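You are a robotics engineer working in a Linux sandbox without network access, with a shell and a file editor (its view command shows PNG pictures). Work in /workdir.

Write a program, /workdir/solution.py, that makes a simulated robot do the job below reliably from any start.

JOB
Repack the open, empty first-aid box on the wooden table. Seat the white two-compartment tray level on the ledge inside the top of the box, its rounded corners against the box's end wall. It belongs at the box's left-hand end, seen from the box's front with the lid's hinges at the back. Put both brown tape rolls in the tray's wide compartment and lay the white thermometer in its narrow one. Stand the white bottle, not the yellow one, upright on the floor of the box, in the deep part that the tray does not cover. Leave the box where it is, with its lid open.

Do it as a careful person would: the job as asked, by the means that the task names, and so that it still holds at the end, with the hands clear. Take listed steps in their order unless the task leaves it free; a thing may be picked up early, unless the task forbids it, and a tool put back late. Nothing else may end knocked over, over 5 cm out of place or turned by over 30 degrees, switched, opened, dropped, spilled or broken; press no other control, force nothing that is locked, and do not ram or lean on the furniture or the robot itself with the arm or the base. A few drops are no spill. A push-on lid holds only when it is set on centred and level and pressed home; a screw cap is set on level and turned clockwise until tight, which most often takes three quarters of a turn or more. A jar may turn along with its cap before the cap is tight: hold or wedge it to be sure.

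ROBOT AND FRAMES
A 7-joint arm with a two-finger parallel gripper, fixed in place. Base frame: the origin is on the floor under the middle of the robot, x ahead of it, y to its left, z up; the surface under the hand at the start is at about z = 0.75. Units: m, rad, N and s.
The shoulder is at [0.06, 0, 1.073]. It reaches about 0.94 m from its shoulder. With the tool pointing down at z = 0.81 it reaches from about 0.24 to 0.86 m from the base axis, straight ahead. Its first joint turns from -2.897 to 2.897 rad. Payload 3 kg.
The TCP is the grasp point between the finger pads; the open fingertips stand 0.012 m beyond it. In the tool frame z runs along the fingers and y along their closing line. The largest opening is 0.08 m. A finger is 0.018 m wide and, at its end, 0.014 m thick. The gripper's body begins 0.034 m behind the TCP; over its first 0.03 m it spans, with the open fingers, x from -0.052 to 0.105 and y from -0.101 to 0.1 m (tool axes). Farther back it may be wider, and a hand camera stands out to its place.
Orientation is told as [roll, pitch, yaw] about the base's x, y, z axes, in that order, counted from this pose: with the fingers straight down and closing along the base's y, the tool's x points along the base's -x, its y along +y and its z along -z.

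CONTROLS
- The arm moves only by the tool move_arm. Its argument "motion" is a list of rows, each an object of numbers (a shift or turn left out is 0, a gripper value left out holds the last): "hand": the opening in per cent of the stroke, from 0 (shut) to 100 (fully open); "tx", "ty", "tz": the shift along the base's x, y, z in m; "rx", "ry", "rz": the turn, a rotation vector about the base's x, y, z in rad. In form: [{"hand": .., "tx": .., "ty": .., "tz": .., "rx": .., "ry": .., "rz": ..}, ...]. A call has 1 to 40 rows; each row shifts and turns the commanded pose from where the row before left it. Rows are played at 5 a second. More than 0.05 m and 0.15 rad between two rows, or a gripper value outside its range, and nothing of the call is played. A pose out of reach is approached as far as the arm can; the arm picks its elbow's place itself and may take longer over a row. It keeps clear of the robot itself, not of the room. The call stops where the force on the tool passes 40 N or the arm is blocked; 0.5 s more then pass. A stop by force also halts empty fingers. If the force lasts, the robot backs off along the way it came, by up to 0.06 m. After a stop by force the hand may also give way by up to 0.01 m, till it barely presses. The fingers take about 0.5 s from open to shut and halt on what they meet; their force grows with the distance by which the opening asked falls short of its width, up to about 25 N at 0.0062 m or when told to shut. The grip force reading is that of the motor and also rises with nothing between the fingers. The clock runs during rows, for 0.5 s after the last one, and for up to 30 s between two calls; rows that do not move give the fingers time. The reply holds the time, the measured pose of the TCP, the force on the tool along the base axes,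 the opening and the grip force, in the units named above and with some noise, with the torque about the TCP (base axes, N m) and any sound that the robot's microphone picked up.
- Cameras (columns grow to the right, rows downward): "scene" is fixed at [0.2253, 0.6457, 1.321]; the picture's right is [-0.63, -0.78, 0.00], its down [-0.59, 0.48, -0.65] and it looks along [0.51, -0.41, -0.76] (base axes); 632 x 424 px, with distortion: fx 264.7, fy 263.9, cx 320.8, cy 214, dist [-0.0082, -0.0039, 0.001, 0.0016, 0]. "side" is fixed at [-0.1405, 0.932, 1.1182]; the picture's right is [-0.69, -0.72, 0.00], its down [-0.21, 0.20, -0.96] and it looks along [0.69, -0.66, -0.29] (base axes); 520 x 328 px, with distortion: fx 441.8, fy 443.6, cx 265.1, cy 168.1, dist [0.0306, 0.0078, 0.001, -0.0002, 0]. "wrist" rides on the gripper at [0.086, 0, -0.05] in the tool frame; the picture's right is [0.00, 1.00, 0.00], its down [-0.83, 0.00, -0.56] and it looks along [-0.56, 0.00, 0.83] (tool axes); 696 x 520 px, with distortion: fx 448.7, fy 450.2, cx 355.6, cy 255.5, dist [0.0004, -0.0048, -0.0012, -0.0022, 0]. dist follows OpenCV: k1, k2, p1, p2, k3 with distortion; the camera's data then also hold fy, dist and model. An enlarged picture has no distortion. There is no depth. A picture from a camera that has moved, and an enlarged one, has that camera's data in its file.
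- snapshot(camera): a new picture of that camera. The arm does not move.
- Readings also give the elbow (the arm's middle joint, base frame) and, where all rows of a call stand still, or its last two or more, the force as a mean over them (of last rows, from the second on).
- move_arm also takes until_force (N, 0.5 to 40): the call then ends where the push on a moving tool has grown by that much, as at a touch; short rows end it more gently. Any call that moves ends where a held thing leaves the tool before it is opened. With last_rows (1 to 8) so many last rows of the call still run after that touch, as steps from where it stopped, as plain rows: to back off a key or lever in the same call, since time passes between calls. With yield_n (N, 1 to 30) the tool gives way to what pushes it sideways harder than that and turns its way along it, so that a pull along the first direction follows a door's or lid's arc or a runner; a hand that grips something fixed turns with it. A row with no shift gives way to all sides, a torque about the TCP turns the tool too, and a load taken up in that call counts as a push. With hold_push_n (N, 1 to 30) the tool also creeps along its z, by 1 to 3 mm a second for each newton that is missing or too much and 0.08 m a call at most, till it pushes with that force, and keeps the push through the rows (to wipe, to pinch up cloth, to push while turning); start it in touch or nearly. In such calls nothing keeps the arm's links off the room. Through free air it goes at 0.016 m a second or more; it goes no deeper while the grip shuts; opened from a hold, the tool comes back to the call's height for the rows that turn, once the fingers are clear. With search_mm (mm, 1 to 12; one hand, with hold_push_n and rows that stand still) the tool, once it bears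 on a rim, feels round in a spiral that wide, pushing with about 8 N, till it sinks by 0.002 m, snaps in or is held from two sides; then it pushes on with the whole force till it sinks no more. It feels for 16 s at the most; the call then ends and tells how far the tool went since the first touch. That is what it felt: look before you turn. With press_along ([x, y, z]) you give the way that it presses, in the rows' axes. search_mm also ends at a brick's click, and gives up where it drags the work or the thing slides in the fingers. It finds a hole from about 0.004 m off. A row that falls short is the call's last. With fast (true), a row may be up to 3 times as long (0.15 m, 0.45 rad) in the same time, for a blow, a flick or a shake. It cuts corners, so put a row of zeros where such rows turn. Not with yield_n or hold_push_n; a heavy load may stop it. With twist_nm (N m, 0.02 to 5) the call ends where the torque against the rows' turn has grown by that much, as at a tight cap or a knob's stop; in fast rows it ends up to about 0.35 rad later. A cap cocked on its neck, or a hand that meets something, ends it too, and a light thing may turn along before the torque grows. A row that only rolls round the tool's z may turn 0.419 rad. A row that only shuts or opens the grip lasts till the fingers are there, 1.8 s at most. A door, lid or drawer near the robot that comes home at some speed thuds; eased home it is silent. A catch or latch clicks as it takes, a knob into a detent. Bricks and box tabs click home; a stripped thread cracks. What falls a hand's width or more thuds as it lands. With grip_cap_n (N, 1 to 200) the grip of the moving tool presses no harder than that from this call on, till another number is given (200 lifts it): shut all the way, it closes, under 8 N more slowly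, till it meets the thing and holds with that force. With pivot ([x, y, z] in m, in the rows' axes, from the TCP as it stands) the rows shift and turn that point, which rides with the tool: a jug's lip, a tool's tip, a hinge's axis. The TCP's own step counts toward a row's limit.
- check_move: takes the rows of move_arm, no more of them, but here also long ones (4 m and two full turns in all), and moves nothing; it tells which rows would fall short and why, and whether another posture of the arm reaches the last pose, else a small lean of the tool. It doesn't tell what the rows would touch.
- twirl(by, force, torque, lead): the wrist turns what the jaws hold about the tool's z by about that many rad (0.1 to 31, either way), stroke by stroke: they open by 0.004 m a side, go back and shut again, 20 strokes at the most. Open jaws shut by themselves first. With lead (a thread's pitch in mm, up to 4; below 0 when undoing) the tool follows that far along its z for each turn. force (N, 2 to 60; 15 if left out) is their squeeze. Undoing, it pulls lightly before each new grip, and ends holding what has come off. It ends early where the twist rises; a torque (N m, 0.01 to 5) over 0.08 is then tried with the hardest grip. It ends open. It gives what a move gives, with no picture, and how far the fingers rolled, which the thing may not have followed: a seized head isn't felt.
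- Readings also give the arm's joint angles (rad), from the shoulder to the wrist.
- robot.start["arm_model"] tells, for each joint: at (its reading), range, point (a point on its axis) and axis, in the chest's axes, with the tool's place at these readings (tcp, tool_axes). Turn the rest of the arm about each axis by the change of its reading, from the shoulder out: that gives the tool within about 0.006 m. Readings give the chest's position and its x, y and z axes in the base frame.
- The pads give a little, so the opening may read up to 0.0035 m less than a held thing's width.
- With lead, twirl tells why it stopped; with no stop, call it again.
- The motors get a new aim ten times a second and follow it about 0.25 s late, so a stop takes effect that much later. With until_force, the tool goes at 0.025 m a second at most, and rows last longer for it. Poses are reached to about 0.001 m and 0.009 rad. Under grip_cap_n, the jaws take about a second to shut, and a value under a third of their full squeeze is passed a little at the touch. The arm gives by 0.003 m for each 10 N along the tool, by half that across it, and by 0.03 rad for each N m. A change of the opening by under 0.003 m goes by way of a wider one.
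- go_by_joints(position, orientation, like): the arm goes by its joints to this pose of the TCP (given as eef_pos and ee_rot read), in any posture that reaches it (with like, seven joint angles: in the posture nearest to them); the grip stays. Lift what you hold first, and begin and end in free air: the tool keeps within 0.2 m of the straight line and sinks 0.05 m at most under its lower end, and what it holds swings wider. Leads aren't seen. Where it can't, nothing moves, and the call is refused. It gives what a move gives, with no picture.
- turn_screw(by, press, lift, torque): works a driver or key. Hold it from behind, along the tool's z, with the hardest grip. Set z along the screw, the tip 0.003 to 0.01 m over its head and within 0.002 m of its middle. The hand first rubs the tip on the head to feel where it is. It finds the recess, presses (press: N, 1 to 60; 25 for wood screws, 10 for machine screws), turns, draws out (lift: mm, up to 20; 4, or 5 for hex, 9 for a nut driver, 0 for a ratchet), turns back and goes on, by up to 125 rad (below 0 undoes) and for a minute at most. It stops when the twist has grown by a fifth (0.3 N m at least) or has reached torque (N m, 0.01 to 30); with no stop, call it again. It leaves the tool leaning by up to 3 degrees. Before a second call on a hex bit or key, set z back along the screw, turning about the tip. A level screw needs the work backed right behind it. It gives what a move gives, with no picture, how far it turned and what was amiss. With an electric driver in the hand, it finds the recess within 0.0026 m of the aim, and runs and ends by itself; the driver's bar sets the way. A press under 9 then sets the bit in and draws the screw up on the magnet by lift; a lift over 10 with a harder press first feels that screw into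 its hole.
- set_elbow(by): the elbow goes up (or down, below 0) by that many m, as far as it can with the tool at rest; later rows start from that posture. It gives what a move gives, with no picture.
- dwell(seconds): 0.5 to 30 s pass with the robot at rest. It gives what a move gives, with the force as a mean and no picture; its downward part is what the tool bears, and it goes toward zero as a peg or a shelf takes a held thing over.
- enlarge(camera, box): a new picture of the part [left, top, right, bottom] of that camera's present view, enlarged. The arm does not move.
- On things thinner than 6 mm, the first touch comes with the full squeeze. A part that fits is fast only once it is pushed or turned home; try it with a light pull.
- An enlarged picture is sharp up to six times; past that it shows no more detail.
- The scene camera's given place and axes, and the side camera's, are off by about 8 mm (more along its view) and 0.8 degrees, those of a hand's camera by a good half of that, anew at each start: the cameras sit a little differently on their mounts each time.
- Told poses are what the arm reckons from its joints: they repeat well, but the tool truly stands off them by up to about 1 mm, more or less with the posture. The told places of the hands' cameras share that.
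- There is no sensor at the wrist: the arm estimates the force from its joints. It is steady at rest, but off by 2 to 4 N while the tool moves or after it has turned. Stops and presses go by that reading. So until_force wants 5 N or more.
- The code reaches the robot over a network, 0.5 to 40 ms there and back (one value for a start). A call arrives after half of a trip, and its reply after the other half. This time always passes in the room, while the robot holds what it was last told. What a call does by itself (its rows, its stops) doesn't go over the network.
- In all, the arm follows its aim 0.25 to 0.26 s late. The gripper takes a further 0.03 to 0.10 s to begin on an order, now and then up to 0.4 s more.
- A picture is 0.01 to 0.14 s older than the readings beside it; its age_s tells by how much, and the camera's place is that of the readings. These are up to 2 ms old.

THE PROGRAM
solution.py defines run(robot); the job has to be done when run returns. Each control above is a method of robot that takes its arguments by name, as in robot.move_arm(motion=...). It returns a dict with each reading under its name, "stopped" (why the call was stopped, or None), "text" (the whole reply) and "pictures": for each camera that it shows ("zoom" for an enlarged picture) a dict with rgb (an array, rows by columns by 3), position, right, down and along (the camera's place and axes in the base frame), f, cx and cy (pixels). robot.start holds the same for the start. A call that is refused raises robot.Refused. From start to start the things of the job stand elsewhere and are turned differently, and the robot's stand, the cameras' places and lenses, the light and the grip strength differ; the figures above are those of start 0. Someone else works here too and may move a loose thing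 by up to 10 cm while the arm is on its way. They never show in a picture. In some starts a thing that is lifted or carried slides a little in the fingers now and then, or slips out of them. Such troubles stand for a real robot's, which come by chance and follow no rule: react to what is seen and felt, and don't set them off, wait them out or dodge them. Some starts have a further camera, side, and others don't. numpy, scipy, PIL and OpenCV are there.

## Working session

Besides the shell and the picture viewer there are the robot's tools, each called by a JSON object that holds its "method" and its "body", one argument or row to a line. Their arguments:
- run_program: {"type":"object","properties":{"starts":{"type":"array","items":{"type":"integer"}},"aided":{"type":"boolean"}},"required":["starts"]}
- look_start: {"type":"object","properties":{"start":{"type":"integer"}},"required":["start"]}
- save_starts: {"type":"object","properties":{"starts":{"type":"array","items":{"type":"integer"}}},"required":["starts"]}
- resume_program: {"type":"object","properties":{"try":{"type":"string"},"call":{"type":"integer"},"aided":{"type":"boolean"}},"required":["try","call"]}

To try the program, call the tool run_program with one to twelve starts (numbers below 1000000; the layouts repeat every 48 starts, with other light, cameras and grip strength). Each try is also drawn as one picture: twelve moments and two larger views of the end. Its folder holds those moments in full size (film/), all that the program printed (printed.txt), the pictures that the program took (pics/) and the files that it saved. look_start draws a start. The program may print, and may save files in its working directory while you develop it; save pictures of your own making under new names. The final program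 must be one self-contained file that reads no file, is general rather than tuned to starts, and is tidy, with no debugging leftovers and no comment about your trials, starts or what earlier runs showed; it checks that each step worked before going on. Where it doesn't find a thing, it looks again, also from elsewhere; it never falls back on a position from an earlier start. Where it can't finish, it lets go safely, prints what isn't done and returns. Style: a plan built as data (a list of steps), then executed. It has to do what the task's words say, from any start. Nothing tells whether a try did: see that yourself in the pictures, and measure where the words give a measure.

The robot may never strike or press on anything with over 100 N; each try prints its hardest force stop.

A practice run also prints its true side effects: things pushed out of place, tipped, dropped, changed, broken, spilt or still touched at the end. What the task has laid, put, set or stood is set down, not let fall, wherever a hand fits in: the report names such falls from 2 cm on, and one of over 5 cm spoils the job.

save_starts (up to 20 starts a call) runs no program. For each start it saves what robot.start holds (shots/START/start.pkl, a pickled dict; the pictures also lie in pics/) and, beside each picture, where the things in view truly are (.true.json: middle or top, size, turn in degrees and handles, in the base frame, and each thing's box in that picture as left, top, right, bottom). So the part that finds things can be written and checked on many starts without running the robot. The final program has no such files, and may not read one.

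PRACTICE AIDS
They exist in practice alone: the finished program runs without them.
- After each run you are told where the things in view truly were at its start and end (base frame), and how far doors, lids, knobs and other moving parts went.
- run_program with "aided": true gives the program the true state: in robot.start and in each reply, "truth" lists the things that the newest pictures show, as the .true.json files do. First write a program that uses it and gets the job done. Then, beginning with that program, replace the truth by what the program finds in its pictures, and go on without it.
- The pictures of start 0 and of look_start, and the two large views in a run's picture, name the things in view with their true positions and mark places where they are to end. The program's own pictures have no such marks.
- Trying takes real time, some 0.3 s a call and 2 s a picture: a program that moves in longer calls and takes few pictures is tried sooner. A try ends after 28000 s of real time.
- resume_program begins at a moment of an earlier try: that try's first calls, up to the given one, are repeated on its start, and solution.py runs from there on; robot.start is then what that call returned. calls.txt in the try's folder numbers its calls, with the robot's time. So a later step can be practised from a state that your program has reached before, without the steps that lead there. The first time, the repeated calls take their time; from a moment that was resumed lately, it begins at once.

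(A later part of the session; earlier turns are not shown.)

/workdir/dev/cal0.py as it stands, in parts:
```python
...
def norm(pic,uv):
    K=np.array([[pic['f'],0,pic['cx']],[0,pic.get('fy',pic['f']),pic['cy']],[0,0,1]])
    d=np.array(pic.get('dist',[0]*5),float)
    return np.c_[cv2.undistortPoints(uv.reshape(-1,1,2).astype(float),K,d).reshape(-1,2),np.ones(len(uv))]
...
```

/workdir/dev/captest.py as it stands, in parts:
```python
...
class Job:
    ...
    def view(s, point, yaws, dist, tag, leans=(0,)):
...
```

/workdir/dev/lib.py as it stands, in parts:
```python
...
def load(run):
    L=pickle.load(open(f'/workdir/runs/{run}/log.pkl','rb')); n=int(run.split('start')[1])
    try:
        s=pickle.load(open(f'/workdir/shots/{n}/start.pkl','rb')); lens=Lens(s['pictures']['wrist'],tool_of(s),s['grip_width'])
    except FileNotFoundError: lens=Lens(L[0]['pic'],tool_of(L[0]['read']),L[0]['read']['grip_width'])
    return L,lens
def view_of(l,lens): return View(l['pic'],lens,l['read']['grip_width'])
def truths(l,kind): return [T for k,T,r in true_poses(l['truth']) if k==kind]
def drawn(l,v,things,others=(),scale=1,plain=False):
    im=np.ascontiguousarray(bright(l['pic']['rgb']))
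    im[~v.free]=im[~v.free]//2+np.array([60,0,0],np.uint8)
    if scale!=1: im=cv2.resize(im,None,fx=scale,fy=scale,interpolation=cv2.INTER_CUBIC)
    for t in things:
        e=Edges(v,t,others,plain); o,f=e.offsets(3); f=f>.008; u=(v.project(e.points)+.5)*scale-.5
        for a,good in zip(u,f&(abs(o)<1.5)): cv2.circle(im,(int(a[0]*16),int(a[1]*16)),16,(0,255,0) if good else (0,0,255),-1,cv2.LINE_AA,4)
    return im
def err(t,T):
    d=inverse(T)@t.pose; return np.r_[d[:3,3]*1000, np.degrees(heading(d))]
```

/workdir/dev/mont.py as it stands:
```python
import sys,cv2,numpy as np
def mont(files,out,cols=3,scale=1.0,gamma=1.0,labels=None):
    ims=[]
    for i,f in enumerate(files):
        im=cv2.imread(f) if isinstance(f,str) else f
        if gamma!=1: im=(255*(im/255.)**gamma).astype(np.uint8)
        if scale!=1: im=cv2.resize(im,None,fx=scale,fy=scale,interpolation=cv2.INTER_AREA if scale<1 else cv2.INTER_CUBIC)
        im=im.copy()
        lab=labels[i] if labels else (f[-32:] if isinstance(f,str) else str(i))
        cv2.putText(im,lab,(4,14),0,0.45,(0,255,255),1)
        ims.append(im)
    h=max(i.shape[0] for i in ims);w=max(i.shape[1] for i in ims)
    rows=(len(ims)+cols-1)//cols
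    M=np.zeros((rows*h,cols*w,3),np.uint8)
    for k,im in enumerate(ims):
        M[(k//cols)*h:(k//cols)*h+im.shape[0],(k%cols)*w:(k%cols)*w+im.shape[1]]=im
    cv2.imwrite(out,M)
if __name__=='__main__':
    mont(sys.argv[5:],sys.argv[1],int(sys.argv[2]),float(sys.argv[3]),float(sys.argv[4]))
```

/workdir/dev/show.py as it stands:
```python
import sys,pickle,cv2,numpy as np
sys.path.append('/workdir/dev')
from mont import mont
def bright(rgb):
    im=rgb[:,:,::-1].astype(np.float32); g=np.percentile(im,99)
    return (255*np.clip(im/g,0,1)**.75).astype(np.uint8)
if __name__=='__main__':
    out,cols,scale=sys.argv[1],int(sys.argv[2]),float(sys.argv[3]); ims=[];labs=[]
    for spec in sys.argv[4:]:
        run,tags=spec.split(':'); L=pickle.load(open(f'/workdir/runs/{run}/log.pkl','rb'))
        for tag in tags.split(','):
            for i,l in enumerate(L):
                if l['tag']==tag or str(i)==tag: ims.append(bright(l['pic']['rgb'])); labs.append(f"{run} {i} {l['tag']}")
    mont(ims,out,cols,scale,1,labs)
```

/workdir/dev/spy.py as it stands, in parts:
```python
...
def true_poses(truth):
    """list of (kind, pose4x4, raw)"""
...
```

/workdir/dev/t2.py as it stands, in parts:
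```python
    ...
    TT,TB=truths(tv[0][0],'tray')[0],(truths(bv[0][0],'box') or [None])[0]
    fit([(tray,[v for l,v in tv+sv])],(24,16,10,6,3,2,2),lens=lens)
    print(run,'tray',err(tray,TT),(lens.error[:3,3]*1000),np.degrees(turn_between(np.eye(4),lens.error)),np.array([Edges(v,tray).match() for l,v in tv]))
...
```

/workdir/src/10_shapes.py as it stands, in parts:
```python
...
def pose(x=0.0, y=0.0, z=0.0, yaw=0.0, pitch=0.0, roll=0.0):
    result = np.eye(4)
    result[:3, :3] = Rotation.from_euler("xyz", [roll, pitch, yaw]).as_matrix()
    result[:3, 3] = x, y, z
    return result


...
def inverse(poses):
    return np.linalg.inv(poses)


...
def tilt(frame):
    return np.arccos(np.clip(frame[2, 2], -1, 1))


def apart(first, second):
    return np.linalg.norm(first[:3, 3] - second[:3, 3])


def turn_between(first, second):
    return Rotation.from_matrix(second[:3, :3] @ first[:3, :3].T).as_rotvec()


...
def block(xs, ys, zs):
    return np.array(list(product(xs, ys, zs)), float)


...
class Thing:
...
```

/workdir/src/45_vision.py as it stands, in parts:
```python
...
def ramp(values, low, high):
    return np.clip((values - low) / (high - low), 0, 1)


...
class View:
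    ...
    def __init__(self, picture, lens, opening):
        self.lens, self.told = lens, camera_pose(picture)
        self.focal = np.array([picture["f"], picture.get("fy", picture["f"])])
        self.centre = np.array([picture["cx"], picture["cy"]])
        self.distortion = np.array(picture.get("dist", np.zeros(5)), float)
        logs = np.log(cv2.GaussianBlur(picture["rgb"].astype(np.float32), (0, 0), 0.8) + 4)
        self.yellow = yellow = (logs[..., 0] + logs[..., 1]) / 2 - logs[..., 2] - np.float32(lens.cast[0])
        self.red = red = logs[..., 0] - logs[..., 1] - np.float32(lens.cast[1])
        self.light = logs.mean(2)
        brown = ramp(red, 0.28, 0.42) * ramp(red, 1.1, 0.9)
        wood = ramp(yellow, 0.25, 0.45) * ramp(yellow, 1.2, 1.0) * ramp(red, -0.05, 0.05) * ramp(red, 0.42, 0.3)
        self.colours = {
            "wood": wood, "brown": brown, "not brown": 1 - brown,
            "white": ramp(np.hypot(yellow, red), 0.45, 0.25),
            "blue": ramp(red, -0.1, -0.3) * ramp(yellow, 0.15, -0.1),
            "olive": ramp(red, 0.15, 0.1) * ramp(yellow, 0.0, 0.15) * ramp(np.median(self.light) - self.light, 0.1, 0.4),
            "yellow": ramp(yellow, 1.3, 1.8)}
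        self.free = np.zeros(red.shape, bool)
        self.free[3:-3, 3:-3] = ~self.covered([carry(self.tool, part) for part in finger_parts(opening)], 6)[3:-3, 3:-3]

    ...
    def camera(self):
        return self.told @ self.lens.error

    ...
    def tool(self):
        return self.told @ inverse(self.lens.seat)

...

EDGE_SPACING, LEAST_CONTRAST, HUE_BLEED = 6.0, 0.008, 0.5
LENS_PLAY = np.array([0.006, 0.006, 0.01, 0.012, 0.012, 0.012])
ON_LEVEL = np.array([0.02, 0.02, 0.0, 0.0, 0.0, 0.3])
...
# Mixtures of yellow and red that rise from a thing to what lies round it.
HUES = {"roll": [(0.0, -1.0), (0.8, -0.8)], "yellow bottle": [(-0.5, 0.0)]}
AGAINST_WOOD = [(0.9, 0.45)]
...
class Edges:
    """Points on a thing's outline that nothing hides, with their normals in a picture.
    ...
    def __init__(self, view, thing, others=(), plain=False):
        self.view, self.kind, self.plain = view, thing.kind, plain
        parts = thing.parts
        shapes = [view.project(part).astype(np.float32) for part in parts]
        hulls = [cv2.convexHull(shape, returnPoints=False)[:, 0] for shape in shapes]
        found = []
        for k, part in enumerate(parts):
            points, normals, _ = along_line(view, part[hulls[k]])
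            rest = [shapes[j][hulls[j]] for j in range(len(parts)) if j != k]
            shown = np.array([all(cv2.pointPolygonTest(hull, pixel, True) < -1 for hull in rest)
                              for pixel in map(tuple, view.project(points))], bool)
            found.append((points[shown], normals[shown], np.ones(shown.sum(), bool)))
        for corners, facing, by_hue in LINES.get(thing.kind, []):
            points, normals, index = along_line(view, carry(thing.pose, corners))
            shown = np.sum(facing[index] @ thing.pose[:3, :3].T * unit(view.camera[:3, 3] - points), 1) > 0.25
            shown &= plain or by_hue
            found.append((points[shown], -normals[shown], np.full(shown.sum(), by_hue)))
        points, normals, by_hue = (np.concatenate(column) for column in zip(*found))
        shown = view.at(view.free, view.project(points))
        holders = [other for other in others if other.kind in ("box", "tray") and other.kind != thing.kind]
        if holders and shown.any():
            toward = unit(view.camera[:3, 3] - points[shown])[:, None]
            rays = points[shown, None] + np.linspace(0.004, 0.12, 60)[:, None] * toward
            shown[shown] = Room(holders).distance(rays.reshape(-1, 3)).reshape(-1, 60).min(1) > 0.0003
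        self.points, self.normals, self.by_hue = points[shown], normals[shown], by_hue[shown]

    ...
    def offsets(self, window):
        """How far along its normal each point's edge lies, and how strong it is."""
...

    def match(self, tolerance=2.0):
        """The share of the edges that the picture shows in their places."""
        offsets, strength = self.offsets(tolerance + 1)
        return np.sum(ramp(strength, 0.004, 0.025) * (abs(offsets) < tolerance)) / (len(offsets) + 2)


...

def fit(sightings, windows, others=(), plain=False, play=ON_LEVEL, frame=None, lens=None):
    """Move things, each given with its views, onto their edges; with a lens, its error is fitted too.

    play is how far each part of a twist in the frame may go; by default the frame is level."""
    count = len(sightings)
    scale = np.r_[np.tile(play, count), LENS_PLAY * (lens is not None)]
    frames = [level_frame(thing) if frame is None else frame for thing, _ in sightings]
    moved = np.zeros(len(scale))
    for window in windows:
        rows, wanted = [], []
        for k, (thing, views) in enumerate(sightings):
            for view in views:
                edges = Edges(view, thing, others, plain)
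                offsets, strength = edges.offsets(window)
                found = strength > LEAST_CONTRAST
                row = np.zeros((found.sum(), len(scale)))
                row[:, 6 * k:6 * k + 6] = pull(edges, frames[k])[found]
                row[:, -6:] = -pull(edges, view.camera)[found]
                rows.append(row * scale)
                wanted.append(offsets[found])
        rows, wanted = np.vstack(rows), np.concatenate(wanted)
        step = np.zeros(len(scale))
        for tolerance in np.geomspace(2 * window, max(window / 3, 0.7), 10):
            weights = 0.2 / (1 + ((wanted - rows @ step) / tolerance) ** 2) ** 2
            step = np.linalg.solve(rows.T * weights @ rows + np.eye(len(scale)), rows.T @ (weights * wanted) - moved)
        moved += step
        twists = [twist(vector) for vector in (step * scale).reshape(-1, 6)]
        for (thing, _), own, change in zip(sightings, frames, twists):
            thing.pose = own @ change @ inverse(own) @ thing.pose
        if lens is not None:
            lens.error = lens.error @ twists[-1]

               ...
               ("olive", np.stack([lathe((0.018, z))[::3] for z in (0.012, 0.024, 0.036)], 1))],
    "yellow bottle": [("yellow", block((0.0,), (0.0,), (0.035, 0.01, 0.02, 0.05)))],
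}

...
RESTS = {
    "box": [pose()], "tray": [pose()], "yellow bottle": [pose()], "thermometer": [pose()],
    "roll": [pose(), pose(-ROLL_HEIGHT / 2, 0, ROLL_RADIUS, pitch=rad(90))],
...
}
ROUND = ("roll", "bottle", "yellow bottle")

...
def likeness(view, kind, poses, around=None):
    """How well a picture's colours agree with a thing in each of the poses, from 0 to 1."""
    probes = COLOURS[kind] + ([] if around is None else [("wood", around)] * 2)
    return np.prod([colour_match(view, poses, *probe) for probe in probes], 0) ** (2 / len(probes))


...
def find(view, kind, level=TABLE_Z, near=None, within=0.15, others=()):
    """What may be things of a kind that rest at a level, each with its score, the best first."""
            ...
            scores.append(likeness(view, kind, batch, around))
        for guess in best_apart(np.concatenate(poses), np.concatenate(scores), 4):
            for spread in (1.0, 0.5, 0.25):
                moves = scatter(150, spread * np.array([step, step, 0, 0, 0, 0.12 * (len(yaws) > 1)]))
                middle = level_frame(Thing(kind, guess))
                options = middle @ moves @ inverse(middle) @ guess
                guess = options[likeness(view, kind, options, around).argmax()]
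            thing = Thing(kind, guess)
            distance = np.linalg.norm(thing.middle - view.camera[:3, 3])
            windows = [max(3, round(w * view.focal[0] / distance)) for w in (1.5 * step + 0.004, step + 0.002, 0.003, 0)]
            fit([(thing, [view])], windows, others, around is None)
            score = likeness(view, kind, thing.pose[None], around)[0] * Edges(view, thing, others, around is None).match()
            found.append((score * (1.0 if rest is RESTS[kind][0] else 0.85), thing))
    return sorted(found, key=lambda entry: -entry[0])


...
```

```bash
cd /workdir && python3 - <<'PYEOF'
s=open('src/45_vision.py').read()
def rep(a,b):
    global s
    assert s.count(a)==1,(a,s.count(a))
    s=s.replace(a,b)
rep('''        self.colours = {
''','''        dark = ramp(cv2.dilate(self.light, np.ones((41, 41), np.uint8)) - self.light, 0.5, 0.8)
        self.colours = {
''')
rep("ramp(yellow, 0.0, 0.15) * ramp(np.median(self.light) - self.light, 0.1, 0.4),","ramp(yellow, 0.0, 0.15) * dark,")
rep(''', "yellow bottle": [(-0.5, 0.0)]}''','}')
rep('''    "yellow bottle": [("yellow", block((0.0,), (0.0,), (0.035, 0.01, 0.02, 0.05)))],
''','')
rep(''' "yellow bottle": [pose()],''','')
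rep('''ROUND = ("roll", "bottle", "yellow bottle")''','''ROUND = ("roll", "bottle")''')
rep('''        self.view, self.kind, self.plain = view, thing.kind, plain
''','''        self.view, self.kind, self.plain = view, thing.kind, plain
        self.pixels_per_metre = view.focal[0] / np.linalg.norm(thing.middle - view.camera[:3, 3])
''')
rep('''    def match(self, tolerance=2.0):
        """The share of the edges that the picture shows in their places."""
''','''    def window(self, reach):
        return np.ceil(max(2.0, reach * self.pixels_per_metre))

    def match(self):
        """The share of the edges that the picture shows in their places."""
        tolerance = self.window(EDGE_TOLERANCE)
''')
rep("EDGE_SPACING, LEAST_CONTRAST, HUE_BLEED = 6.0, 0.008, 0.5","EDGE_SPACING, LEAST_CONTRAST, HUE_BLEED = 6.0, 0.008, 0.5\nEDGE_TOLERANCE = 0.0008")
rep('''def fit(sightings, windows, others=(), plain=False, play=ON_LEVEL, frame=None, lens=None):
    """Move things, each given with its views, onto their edges; with a lens, its error is fitted too.

    play is how far each part of a twist in the frame may go; by default the frame is level."""''','''def fit(sightings, reach, others=(), plain=False, play=ON_LEVEL, frame=None, lens=None):
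    """Move things, each given with its views, onto edges that lie within reach.

    play is how far each part of a twist in the frame may go; by default the frame is level.
    With a lens, its error is fitted too."""''')
rep('''    for window in windows:
        rows, wanted = [], []''','''    for reach in np.geomspace(reach, EDGE_TOLERANCE, 5 if lens is None else 9):
        rows, wanted, windows = [], [], []''')
rep("offsets, strength = edges.offsets(window)\n                found","offsets, strength = edges.offsets(edges.window(reach))\n                found")
rep('''                wanted.append(offsets[found])
        rows, wanted = np.vstack(rows), np.concatenate(wanted)''','''                wanted.append(offsets[found])
                windows.append(np.full(found.sum(), edges.window(reach)))
        rows, wanted, windows = np.vstack(rows), np.concatenate(wanted), np.concatenate(windows)''')
rep('''for tolerance in np.geomspace(2 * window, max(window / 3, 0.7), 10):
            weights = 0.2 / (1 + ((wanted - rows @ step) / tolerance) ** 2) ** 2''','''for share in np.geomspace(2.0, 0.35, 10):
            weights = 0.2 / (1 + ((wanted - rows @ step) / (share * windows)) ** 2) ** 2''')
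rep('''            distance = np.linalg.norm(thing.middle - view.camera[:3, 3])
            windows = [max(3, round(w * view.focal[0] / distance)) for w in (1.5 * step + 0.004, step + 0.002, 0.003, 0)]
            fit([(thing, [view])], windows, others, around is None)''','''            fit([(thing, [view])], 1.5 * step + 0.004, others, around is None)''')
open('src/45_vision.py','w').write(s)
s=open('dev/t2.py').read()
s=s.replace("(24,16,10,6,3,2,2)","0.018").replace("(6,3,2)","0.005").replace("(3,2,2)","0.002")
open('dev/t2.py','w').write(s)
PYEOF
cat > dev/t5.py <<'PYEOF'
from lib import *
cal=pickle.load(open('dev/cal.pkl','rb')); rng=np.random.default_rng(1)
R={}
for run in cal:
    L,lens=load(run); lens.error=cal[run]
    for l in L:
        p=l['tag'].split(); 
        if len(p)!=2 or p[1] not in('hover','near','down'): continue
        kind=p[0].rstrip('01'); v=view_of(l,lens); tr=truths(l,kind)
        if not tr: print(run,l['tag'],'no truth'); continue
        T=min(tr,key=lambda T:apart(T,v.tool)); t=Thing(kind,T@pose(*rng.normal(size=2)*.002,0,rng.normal()*.015))
        fit([(t,[v])],.006); e=Edges(v,t)
        R.setdefault((kind,p[1]),[]).append(np.r_[err(t,T)[[0,1,3]],e.match(),len(e.points),likeness(v,kind,t.pose[None])[0],Edges(v,t,plain=True).match()])
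for k,a in R.items():
    a=np.array(a); print(k,'xy',np.hypot(a[:,0],a[:,1]).round(1),'' if k[0] in ROUND else a[:,2].round(1)); print('      match',a[:,3],'n',a[:,4].min(),'like',a[:,5])
PYEOF
python3 dev/t2.py 007_start0 008_start{1,3,4,5,6,7,13,15} | grep -v coarse | cut -c1-150; python3 dev/t5.py
```

```text
007_start0 tray [0.52 0.97 0.5  0.18] [-0.36  1.26 -8.37] [ 0.07 -0.01 -0.03] [0.99 0.99 0.99 0.98]
   close box [(0.57, 0), (0.57, 0), (0.08, 66), (0.07, 58)]
   box [-0.08  0.45  0.   -0.06] both [0.53 0.98 0.5  0.18] [-0.04  0.39  0.   -0.03] [-0.35  1.16 -8.5 ] [ 0.04 -0.01 -0.04]
008_start1 tray [ 0.24 -0.59  0.5  -0.07] [-0.37  1.02  4.21] [-0.09  0.24 -0.01] [0.95 0.99 0.99 0.95]
   close box [(0.56, 0), (0.56, 0), (0.07, 68), (0.04, 130)]
   box [-0.42 -0.74  0.   -0.05] both [ 0.23 -0.58  0.5  -0.1 ] [-0.19 -0.81  0.   -0.05] [-0.46  0.62  4.08] [-0.17  0.25  0.01]
008_start3 tray [0.91 0.54 0.5  0.51] [ 1.33  1.7  -4.91] [-0.1   0.14  0.09] [0.99 0.99 0.97 0.98]
   close box [(0.51, 1), (0.51, 1), (0.09, 64), (0.07, 62)]
   box [-1.89 -0.54  0.   -0.01] both [0.9  0.54 0.5  0.51] [-1.88 -0.67  0.    0.02] [ 1.5   1.22 -5.07] [-0.18  0.1   0.1 ]
008_start4 tray [-0.59  0.05  0.5  -0.34] [ 1.16 -3.22  1.07] [0.11 0.27 0.39] [0.99 0.98 0.97 0.98]
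   close box [(0.4, 0), (0.4, 0), (0.07, 67), (0.07, 59)]
   box [-0.81 -0.18  0.   -0.13] both [-0.58  0.1   0.5  -0.36] [-0.69 -0.31  0.   -0.14] [ 1.32 -3.66  0.91] [0.03 0.24 0.4 ]
008_start5 tray [ 0.25 -1.04  0.5   0.03] [-0.49 -6.26 -0.67] [0.51 0.04 0.01] [0.99 0.99 0.97 0.94]
   close box [(0.5, 2), (0.09, 56), (0.08, 66), (0.08, 69)]
   box [-1.97 -0.29  0.    0.02] both [ 0.25 -1.03  0.5   0.02] [-2.09 -0.37  0.    0.03] [-0.43 -6.32 -0.73] [0.5  0.03 0.02]
008_start6 tray [1.66 0.09 0.5  0.21] [-0.9   1.32 -1.13] [ 0.22 -0.04  0.1 ] [0.99 0.99 0.94 0.99]
   close box [(0.49, 0), (0.49, 0), (0.07, 68), (0.06, 63)]
   box [ 0.65 -0.51  0.   -0.1 ] both [1.66 0.08 0.5  0.18] [ 0.65 -0.55  0.   -0.14] [-0.91  0.98 -1.2 ] [ 0.16 -0.04  0.13]
008_start7 tray [-0.3  -0.02  0.5  -0.06] [ 4.35 -1.24 -2.07] [ 0.32 -0.25 -0.02] [0.99 0.99 0.97 0.99]
   close box [(0.58, 0), (0.58, 0), (0.08, 69), (0.06, 58)]
   box [-0.72 -0.32  0.   -0.1 ] both [-0.29 -0.01  0.5  -0.08] [-0.62 -0.43  0.   -0.1 ] [ 4.43 -1.42 -2.22] [ 0.29 -0.26 -0.01]
008_start13 tray [-0.55 -0.11  0.5   0.08] [-1.01 -1.42 -2.25] [-0.32 -0.19 -0.67] [0.98 0.99 0.98 0.99]
   close box [(0.49, 0), (0.49, 0), (0.12, 43), (0.11, 45)]
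   box [-0.17 -0.65  0.    0.08] both [-0.54 -0.1   0.5   0.11] [-0.09 -0.47  0.    0.08] [-1.12 -1.34 -2.29] [-0.3  -0.16 -0.69]
008_start15 tray [ 0.6  -0.17  0.5   0.  ] [ 0.78 -2.44  8.07] [-0.01  0.07  0.31] [0.99 0.99 0.99 0.95]
   close box [(0.48, 0), (0.48, 0), (0.08, 65), (0.06, 59)]
   box [ 0.06 -0.69  0.   -0.1 ] both [ 0.6  -0.17  0.5  -0.01] [ 0.1  -0.76  0.   -0.1 ] [ 0.83 -2.7   8.  ] [-0.07  0.06  0.31]
('tray', 'hover') xy [1.9 0.4 1.  0.4 1.7 1.3 0.8 0.8 0.9] [ 0.2 -0.1  0.6 -0.3  0.   0.1 -0.1  0.  -0. ]
      match [0.98 0.99 0.98 0.99 0.99 0.99 0.98 0.99 0.99] n 131.0 like [0.97 0.73 0.66 1.   0.71 0.97 0.92 0.71 1.  ]
('tray', 'near') xy [1.1 0.7 0.4 1.2 1.9 0.6 0.5 0.8 0.4] [ 0.2 -0.   0.6 -0.2  0.1  0.2 -0.   0.1 -0.1]
      match [0.97 0.99 0.99 0.78 0.99 0.77 0.97 0.99 0.97] n 120.0 like [0.83 0.83 0.61 0.86 0.59 0.78 0.89 0.59 0.71]
('tray', 'down') xy [1.5 2.6 1.8 1.9 2.2 0.5 0.3 0.5 0.6] [ 0.3 -2.9  0.6 -0.4 -0.1  0.2 -0.1  0.1  0. ]
      match [0.99 0.32 0.96 0.96 0.93 0.8  0.99 0.96 0.98] n 27.0 like [0.42 0.3  0.35 0.37 0.35 0.37 0.35 0.35 0.3 ]
('roll', 'hover') xy [2.  2.3 1.  1.2 0.7 1.1 0.9 0.6 0.8 1.  1.7 0.4 0.5 0.5 1.  1.6 0.7 1. ] 
      match [0.9  0.97 0.98 0.88 0.94 0.88 0.92 0.83 0.89 0.93 0.87 0.96 0.86 0.76 0.97 0.98 0.93 0.95] n 93.0 like [0.82 0.83 0.81 0.82 0.83 0.73 0.63 0.7  0.85 0.83 0.87 0.83 0.79 0.73 0.8  0.83 0.75 0.83]
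('roll', 'near') xy [2.5 3.6 1.  1.5 0.8 1.  0.7 0.4 0.9 0.8 1.4 0.6 1.2 0.9 2.  0.9 0.4 0.7] 
      match [0.93 0.98 0.99 0.96 0.97 0.9  0.92 0.86 0.88 0.98 0.82 0.95 0.89 0.88 0.97 0.97 0.88 0.98] n 123.0 like [0.91 0.85 0.83 0.92 0.86 0.71 0.61 0.83 1.   0.87 0.62 0.95 0.83 0.83 0.59 0.92 0.62 0.89]
('roll', 'down') xy [3.5 4.4 0.8 1.3 0.6 1.3 0.8 0.5 0.9 0.7 2.  1.1 1.6 1.7 3.8 0.9 0.6 0.8] 
      match [0.94 0.97 0.95 0.99 0.98 0.89 0.87 0.89 0.84 0.81 0.65 0.87 0.89 0.89 0.72 0.92 0.8  0.9 ] n 110.0 like [0.54 0.61 0.57 0.56 0.57 0.71 0.32 0.39 0.53 0.58 0.61 0.75 0.57 0.57 0.45 0.55 0.44 0.58]
('thermometer', 'hover') xy [2.6 2.  0.9 1.2 1.1 1.  2.7 0.6 1.5 1.  1. ] [-0.1  0.1 -0.   0.1 -0.5  1.   0.2 -0.4  0.6 -0.3  0.3]
      match [0.98 0.83 0.84 0.94 0.74 0.84 0.98 0.98 0.97 0.98 0.97] n 80.0 like [0.76 1.   1.   1.   0.59 1.   0.59 0.59 0.76 0.84 0.74]
('thermometer', 'near') xy [3.5 1.7 1.2 1.  0.6 1.1 1.9 0.3 1.4 1.6 0.7] [-0.1  0.1  0.1  0.2 -0.3  0.6  0.1 -0.4  0.4 -0.6  0.4]
      match [0.98 0.89 0.9  0.95 0.73 0.89 0.98 0.97 0.98 0.98 0.96] n 96.0 like [0.76 0.87 0.87 1.   0.59 1.   0.59 0.59 0.59 0.59 0.74]
('thermometer', 'down') xy [5.1 0.8 0.9 0.8 0.6 0.8 1.  0.4 2.  2.2 0.7] [-0.2 -0.2  0.1  0.3 -0.3  0.6  0.2 -0.3  0.2 -0.6  0.4]
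      match [0.94 0.95 0.95 0.84 0.76 0.93 0.9  0.98 0.95 0.94 0.97] n 42.0 like [0.59 0.25 0.59 0.93 0.74 0.87 0.59 0.74 0.29 0.29 0.59]
('bottle', 'hover') xy [1.6 1.  0.7 0.2 1.  0.8 0.4 1.4 1.2 6.6 6.2 1.4] 
      match [0.72 0.76 0.8  0.78 0.79 0.72 0.83 0.48 0.75 0.31 0.3  0.3 ] n 100.0 like [0.39 0.3  0.44 0.38 0.57 0.38 0.45 0.43 0.1  0.05 0.05 0.12]
('bottle', 'near') xy [1.5 1.1 0.7 0.7 1.4 1.3 0.4 2.  1.3] 
      match [0.73 0.87 0.84 0.9  0.92 0.83 0.92 0.35 0.78] n 128.0 like [0.45 0.28 0.5  0.5  0.5  0.47 0.5  0.62 0.13]
('bottle', 'down') xy [1.6 0.9 0.4 0.8 0.7 0.8 0.4 0.5 1.4] 
      match [0.81 0.85 0.84 0.76 0.85 0.8  0.77 0.36 0.68] n 153.0 like [0.48 0.34 0.5  0.48 0.54 0.5  0.62 0.65 0.25]
```

```bash
cd /workdir && cat > dev/t2.py <<'PYEOF'
from lib import *
cal={}
for run in sys.argv[1:]:
    L,lens=load(run)
    V=lambda *tags:[view_of(l,lens) for l in L if l['tag'] in tags]
    tv,sv,bv,cv=V('tray view'),V('survey'),V('box view'),V('tray hover','tray near')
    tray=max((f for v in sv for f in find(v,'tray')),key=lambda f:f[0])[1]
    TT,TB=truths([l for l in L if l['tag']=='tray view'][0],'tray')[0],truths([l for l in L if l['tag']=='box view'][0],'box')[0]
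    fit([(tray,tv+sv)],.018,lens=lens); e0=lens.error[:3,3]*1000
    fit([(tray,tv+sv+cv)],.004,lens=lens)
    box=find(bv[0],'box')[0][1]; fit([(box,bv)],.003)
    print(run,'tray',err(tray,TT),'box',err(box,TB),e0,(lens.error[:3,3]*1000),np.degrees(turn_between(np.eye(4),lens.error)))
    cal[run]=lens.error
pickle.dump(cal,open('dev/cal.pkl','wb'))
PYEOF
python3 dev/t2.py 007_start0 008_start{1,3,4,5,6,7,13,15}; python3 dev/t5.py | grep -v match
cat > dev/t6.py <<'PYEOF'
from lib import *
cal=pickle.load(open('dev/cal.pkl','rb'))
ims=[]
for run in cal:
    L,lens=load(run); lens.error=cal[run]; o=''
    for l in L:
        p=l['tag'].split()
        if len(p)!=2 or p[1] not in('down','lifted','over'): continue
        kind=p[0].rstrip('01'); v=view_of(l,lens)
        tr=[(T,r) for k,T,r in true_poses(l['truth']) if k==kind]
        if not tr: continue
        T,raw=min(tr,key=lambda T:apart(T[0],v.tool))
        if p[1]=='down': hold=inverse(v.tool)@T; hold[1,3]=hold[1,3] if kind=='tray' else 0; continue
        if p[1]=='lifted' or l['read']['grip_width']<.001: continue
        t=Thing(kind,v.tool@hold); m0=t.middle
        fit([(t,[v])],.008,plain=True,play=np.array([.003,.0005,.006,0,.06,0]),frame=v.tool)
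        e=Edges(v,t,plain=True); R=v.tool[:3,:3]
        o+=f"\n   {p[0]:12s} nominal err {(m0-raw['centre'])@R*1000} fitted {(t.middle-raw['centre'])@R*1000} tilt {np.degrees(tilt(t.pose)):.1f}/{raw['tilt']} match {e.match():.2f} n {len(e.points)}"
        if run in('008_start3','008_start5','008_start7') and p[0]!='roll1': ims.append(drawn(l,v,[t],plain=True))
    print(run,o)
mont(ims,'view/a.png',4,.6)
PYEOF
python3 dev/t6.py
```

```text
007_start0 tray [0.48 1.02 0.5  0.23] box [-0.1   0.42  0.   -0.04] [-0.36  1.26 -8.37] [-0.76  1.2  -8.37] [ 0.06  0.06 -0.02]
008_start1 tray [ 0.24 -0.37  0.5  -0.04] box [-0.16 -0.99  0.   -0.05] [-0.37  1.02  4.21] [-1.13  0.78  3.62] [-0.14  0.37  0.05]
008_start3 tray [0.9  0.12 0.5  0.53] box [-1.31 -0.87  0.   -0.03] [ 1.33  1.7  -4.91] [ 2.29  1.46 -5.68] [-0.14 -0.04  0.04]
008_start4 tray [-0.49 -0.13  0.5  -0.22] box [-0.48 -0.46  0.   -0.09] [ 1.16 -3.22  1.07] [ 1.26 -3.3   0.48] [0.11 0.24 0.36]
008_start5 tray [ 0.34 -1.12  0.5   0.05] box [-1.48 -0.55  0.    0.07] [-0.49 -6.26 -0.67] [-0.07 -5.77 -1.38] [ 0.61 -0.03 -0.03]
008_start6 tray [1.51 0.34 0.5  0.21] box [ 1.71 -0.71  0.   -0.13] [-0.9   1.32 -1.13] [-1.64  1.8  -2.63] [0.23 0.08 0.17]
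008_start7 tray [-0.29  0.25  0.5  -0.06] box [-0.43 -0.48  0.   -0.11] [ 4.35 -1.24 -2.07] [ 4.36 -1.35 -2.45] [ 0.3  -0.25  0.01]
008_start13 tray [-0.51 -0.21  0.5   0.06] box [-0.25 -0.76  0.   -0.14] [-1.01 -1.42 -2.25] [-1.06 -1.29 -2.67] [-0.3  -0.18 -0.67]
008_start15 tray [ 0.62 -0.25  0.5  -0.02] box [ 0.63 -0.86  0.   -0.1 ] [ 0.78 -2.44  8.07] [ 0.45 -1.99  7.33] [0.05 0.14 0.33]
('tray', 'hover') xy [1.8 0.6 1.4 0.4 1.9 1.6 1.  0.9 1. ] [ 0.3 -0.2  0.6 -0.2  0.1  0.1 -0.1  0.1 -0. ]
('tray', 'near') xy [1.2 1.3 1.4 0.9 2.9 1.7 0.3 1.  0.8] [ 0.3  0.   0.5 -0.2 -0.   0.2 -0.   0.  -0. ]
('tray', 'down') xy [1.6 3.1 2.2 1.6 2.4 2.  0.  0.2 1.2] [ 0.3 -2.8  0.5 -0.4 -0.3  0.3 -0.   0.1  0. ]
('roll', 'hover') xy [1.9 2.3 1.3 1.4 1.  1.4 1.  0.8 0.8 1.3 2.3 1.2 0.6 0.5 1.  1.7 1.  0.6] 
('roll', 'near') xy [2.5 3.4 1.5 1.9 1.2 1.5 1.1 0.6 1.2 1.2 2.8 1.3 1.3 1.  2.  1.  1.1 0.7] 
('roll', 'down') xy [3.6 4.4 1.5 2.2 1.4 2.  1.8 1.  1.4 1.4 3.6 1.5 1.9 2.  3.9 1.3 1.8 1.2] 
('thermometer', 'hover') xy [2.6 2.1 1.2 1.3 1.4 1.  2.3 0.7 1.6 1.1 1.1] [-0.1  0.1 -0.1  0.1 -0.4  1.1  0.2 -0.4  0.5 -0.4  0.4]
('thermometer', 'near') xy [3.4 1.8 1.5 1.4 0.7 1.  1.9 0.3 1.5 1.7 0.9] [-0.1  0.1  0.   0.1 -0.3  0.6  0.2 -0.4  0.4 -0.5  0.4]
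('thermometer', 'down') xy [5.  0.5 1.3 1.1 0.7 1.  1.6 0.2 2.2 2.4 1. ] [-0.1 -0.1  0.1  0.2 -0.3  0.7  0.2 -0.3  0.1 -0.6  0.4]
('bottle', 'hover') xy [1.6 1.3 0.9 0.2 1.  1.3 0.4 1.4 1.1 2.  1.4 1.7] 
('bottle', 'near') xy [1.4 1.6 0.9 0.5 1.  2.  0.4 2.3 0.9] 
('bottle', 'down') xy [1.7 1.2 0.9 0.8 0.9 1.5 0.4 0.6 1.1] 
007_start0 
   tray         nominal err [0.15 0.06 0.13] fitted [-1.2   0.39 -0.8 ] tilt 0.4/0 match 0.81 n 525
   roll0        nominal err [0.63 0.31 0.93] fitted [-2.67  0.19  0.42] tilt 1.0/0 match 0.97 n 113
   roll1        nominal err [ 1.01 -0.49  1.27] fitted [-4.35 -0.72  2.66] tilt 0.4/0 match 0.94 n 114
   thermometer  nominal err [ 0.31 -0.02  0.45] fitted [ 3.04 -0.19  3.73] tilt 28.6/21 match 0.59 n 77
   bottle       nominal err [ 1.76 -1.15 -1.05] fitted [ 4.5  -0.98 -5.34] tilt 4.1/0 match 0.81 n 167
008_start1 
   tray         nominal err [-0.02 -1.36  0.72] fitted [ 0.49 -1.17  0.21] tilt 0.7/0 match 0.67 n 346
   roll0        nominal err [-0.78 -0.57  0.39] fitted [-2.76 -1.04  0.9 ] tilt 1.7/0 match 0.92 n 120
   roll1        nominal err [-0.47 -0.32 -4.15] fitted [-1.48 -0.71  0.37] tilt 0.6/0 match 0.94 n 135
   thermometer  nominal err [-0.37 -0.36  1.39] fitted [-1.14 -0.75  0.34] tilt 19.6/21 match 0.98 n 132
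   bottle       nominal err [-0.01 -0.04 -1.54] fitted [ 2.73 -0.75 -6.73] tilt 3.0/0 match 0.82 n 180
008_start3 
   tray         nominal err [-1.23 -1.25 -0.1 ] fitted [-1.17 -0.05  0.79] tilt 0.4/0 match 0.60 n 265
   roll0        nominal err [ 0.34  0.35 -1.51] fitted [-1.49  0.49  0.61] tilt 1.5/0 match 0.98 n 120
   roll1        nominal err [ 0.9  -0.12  1.25] fitted [-0.7   0.11  0.61] tilt 2.3/1 match 0.96 n 115
   thermometer  nominal err [-0.98  0.6   1.51] fitted [ 3.04  1.37 -8.42] tilt 15.2/18 match 0.97 n 125
   bottle       nominal err [ 0.75 -1.49 -1.  ] fitted [ 4.24  0.18 -5.04] tilt 4.9/2 match 0.72 n 181
008_start4 
   tray         nominal err [-0.23  0.3   1.28] fitted [-0.23 -0.14  0.48] tilt 0.0/0 match 0.55 n 228
   roll0        nominal err [ 0.48 -0.4   0.15] fitted [-3.34 -0.3   2.13] tilt 1.0/0 match 0.92 n 116
   roll1        nominal err [ 0.42 -0.45 -3.97] fitted [ 0.05 -0.38  0.76] tilt 0.4/1 match 0.89 n 130
   thermometer  nominal err [ 0.31 -0.77  1.45] fitted [-0.26 -0.54  5.46] tilt 24.1/21 match 0.88 n 161
   bottle       nominal err [ 0.38 -0.08 -0.74] fitted [ 2.92 -0.11 -4.35] tilt 1.5/0 match 0.91 n 165
008_start5 
   tray         nominal err [ 0.34 -0.69 -0.38] fitted [ 0.94 -0.82 -1.21] tilt 5.4/0 match 0.67 n 162
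   roll0        nominal err [-0.35  0.15  0.27] fitted [-0.54  0.49 -1.15] tilt 3.5/0 match 0.97 n 72
   roll1        nominal err [1.45 0.64 0.54] fitted [ 2.67  0.99 -2.83] tilt 5.1/0 match 0.97 n 70
   thermometer  nominal err [-0.47 -0.53 -0.02] fitted [-1.35 -0.24  1.27] tilt 21.9/21 match 0.96 n 143
   bottle       nominal err [-0.26  0.78 -0.47] fitted [ 1.82  0.96 -4.88] tilt 2.7/0 match 0.88 n 172
008_start6 
   tray         nominal err [ 0.53 -1.47  0.67] fitted [-0.64 -1.64  1.49] tilt 1.4/0 match 0.57 n 425
   roll0        nominal err [ 1.76 -0.52  0.25] fitted [-3.38 -0.89  3.87] tilt 2.9/1 match 0.87 n 69
   roll1        nominal err [1.15 2.05 1.67] fitted [-1.04  1.62  1.75] tilt 1.4/0 match 0.96 n 120
   thermometer  nominal err [-1.72 -1.28  0.5 ] fitted [-0.26 -1.8   5.37] tilt 24.5/21 match 0.94 n 149
   bottle       nominal err [ 0.31  1.96 -0.57] fitted [ 2.5   0.8  -5.36] tilt 1.3/1 match 0.92 n 160
008_start7 
   tray         nominal err [-0.32 -0.37  0.04] fitted [-0.15  1.99 -1.75] tilt 0.9/0 match 0.84 n 466
   roll0        nominal err [-0.33 -0.6   0.54] fitted [-2.15 -0.51  1.44] tilt 1.2/0 match 0.93 n 113
   roll1        nominal err [-0.09 -0.26  0.32] fitted [-2.92 -0.01  0.75] tilt 1.1/0 match 0.95 n 113
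   thermometer  nominal err [-0.66 -0.26  0.3 ] fitted [-0.85  0.28  1.74] tilt 21.9/21 match 0.91 n 153
   bottle       nominal err [-0.23  0.43 -1.22] fitted [ 2.58  0.69 -6.15] tilt 1.5/1 match 0.96 n 157
008_start13 
   tray         nominal err [ 0.05 -1.17 -0.15] fitted [ 0.29 -0.65 -0.69] tilt 0.4/0 match 0.60 n 261
   roll0        nominal err [-0.28  0.08 -0.16] fitted [-8.11 -1.69  4.44] tilt 3.4/0 match 0.80 n 74
   roll1        nominal err [0.85 0.61 0.82] fitted [-1.01  0.54  0.38] tilt 2.0/0 match 0.97 n 95
   thermometer  nominal err [ 1.58 -0.08 -0.  ] fitted [ 1.16 -0.07 -2.27] tilt 20.9/21 match 0.86 n 12
   bottle       nominal err [-1.63  0.35 -0.65] fitted [-0.44 -0.81 -0.89] tilt 6.2/1 match 0.82 n 208
008_start15 
   tray         nominal err [0.01 0.34 0.67] fitted [ 0.23 -0.36 -0.11] tilt 0.0/0 match 0.76 n 441
   roll0        nominal err [-0.71  0.4   1.21] fitted [-0.97 -0.02 -0.92] tilt 4.1/0 match 0.80 n 77
   roll1        nominal err [-0.61 -0.55  0.98] fitted [ 1.45 -1.2  -2.4 ] tilt 5.3/0 match 0.97 n 77
   thermometer  nominal err [ 1.87  0.66 -1.51] fitted [-0.41  0.1   0.22] tilt 17.0/23 match 0.96 n 162
```

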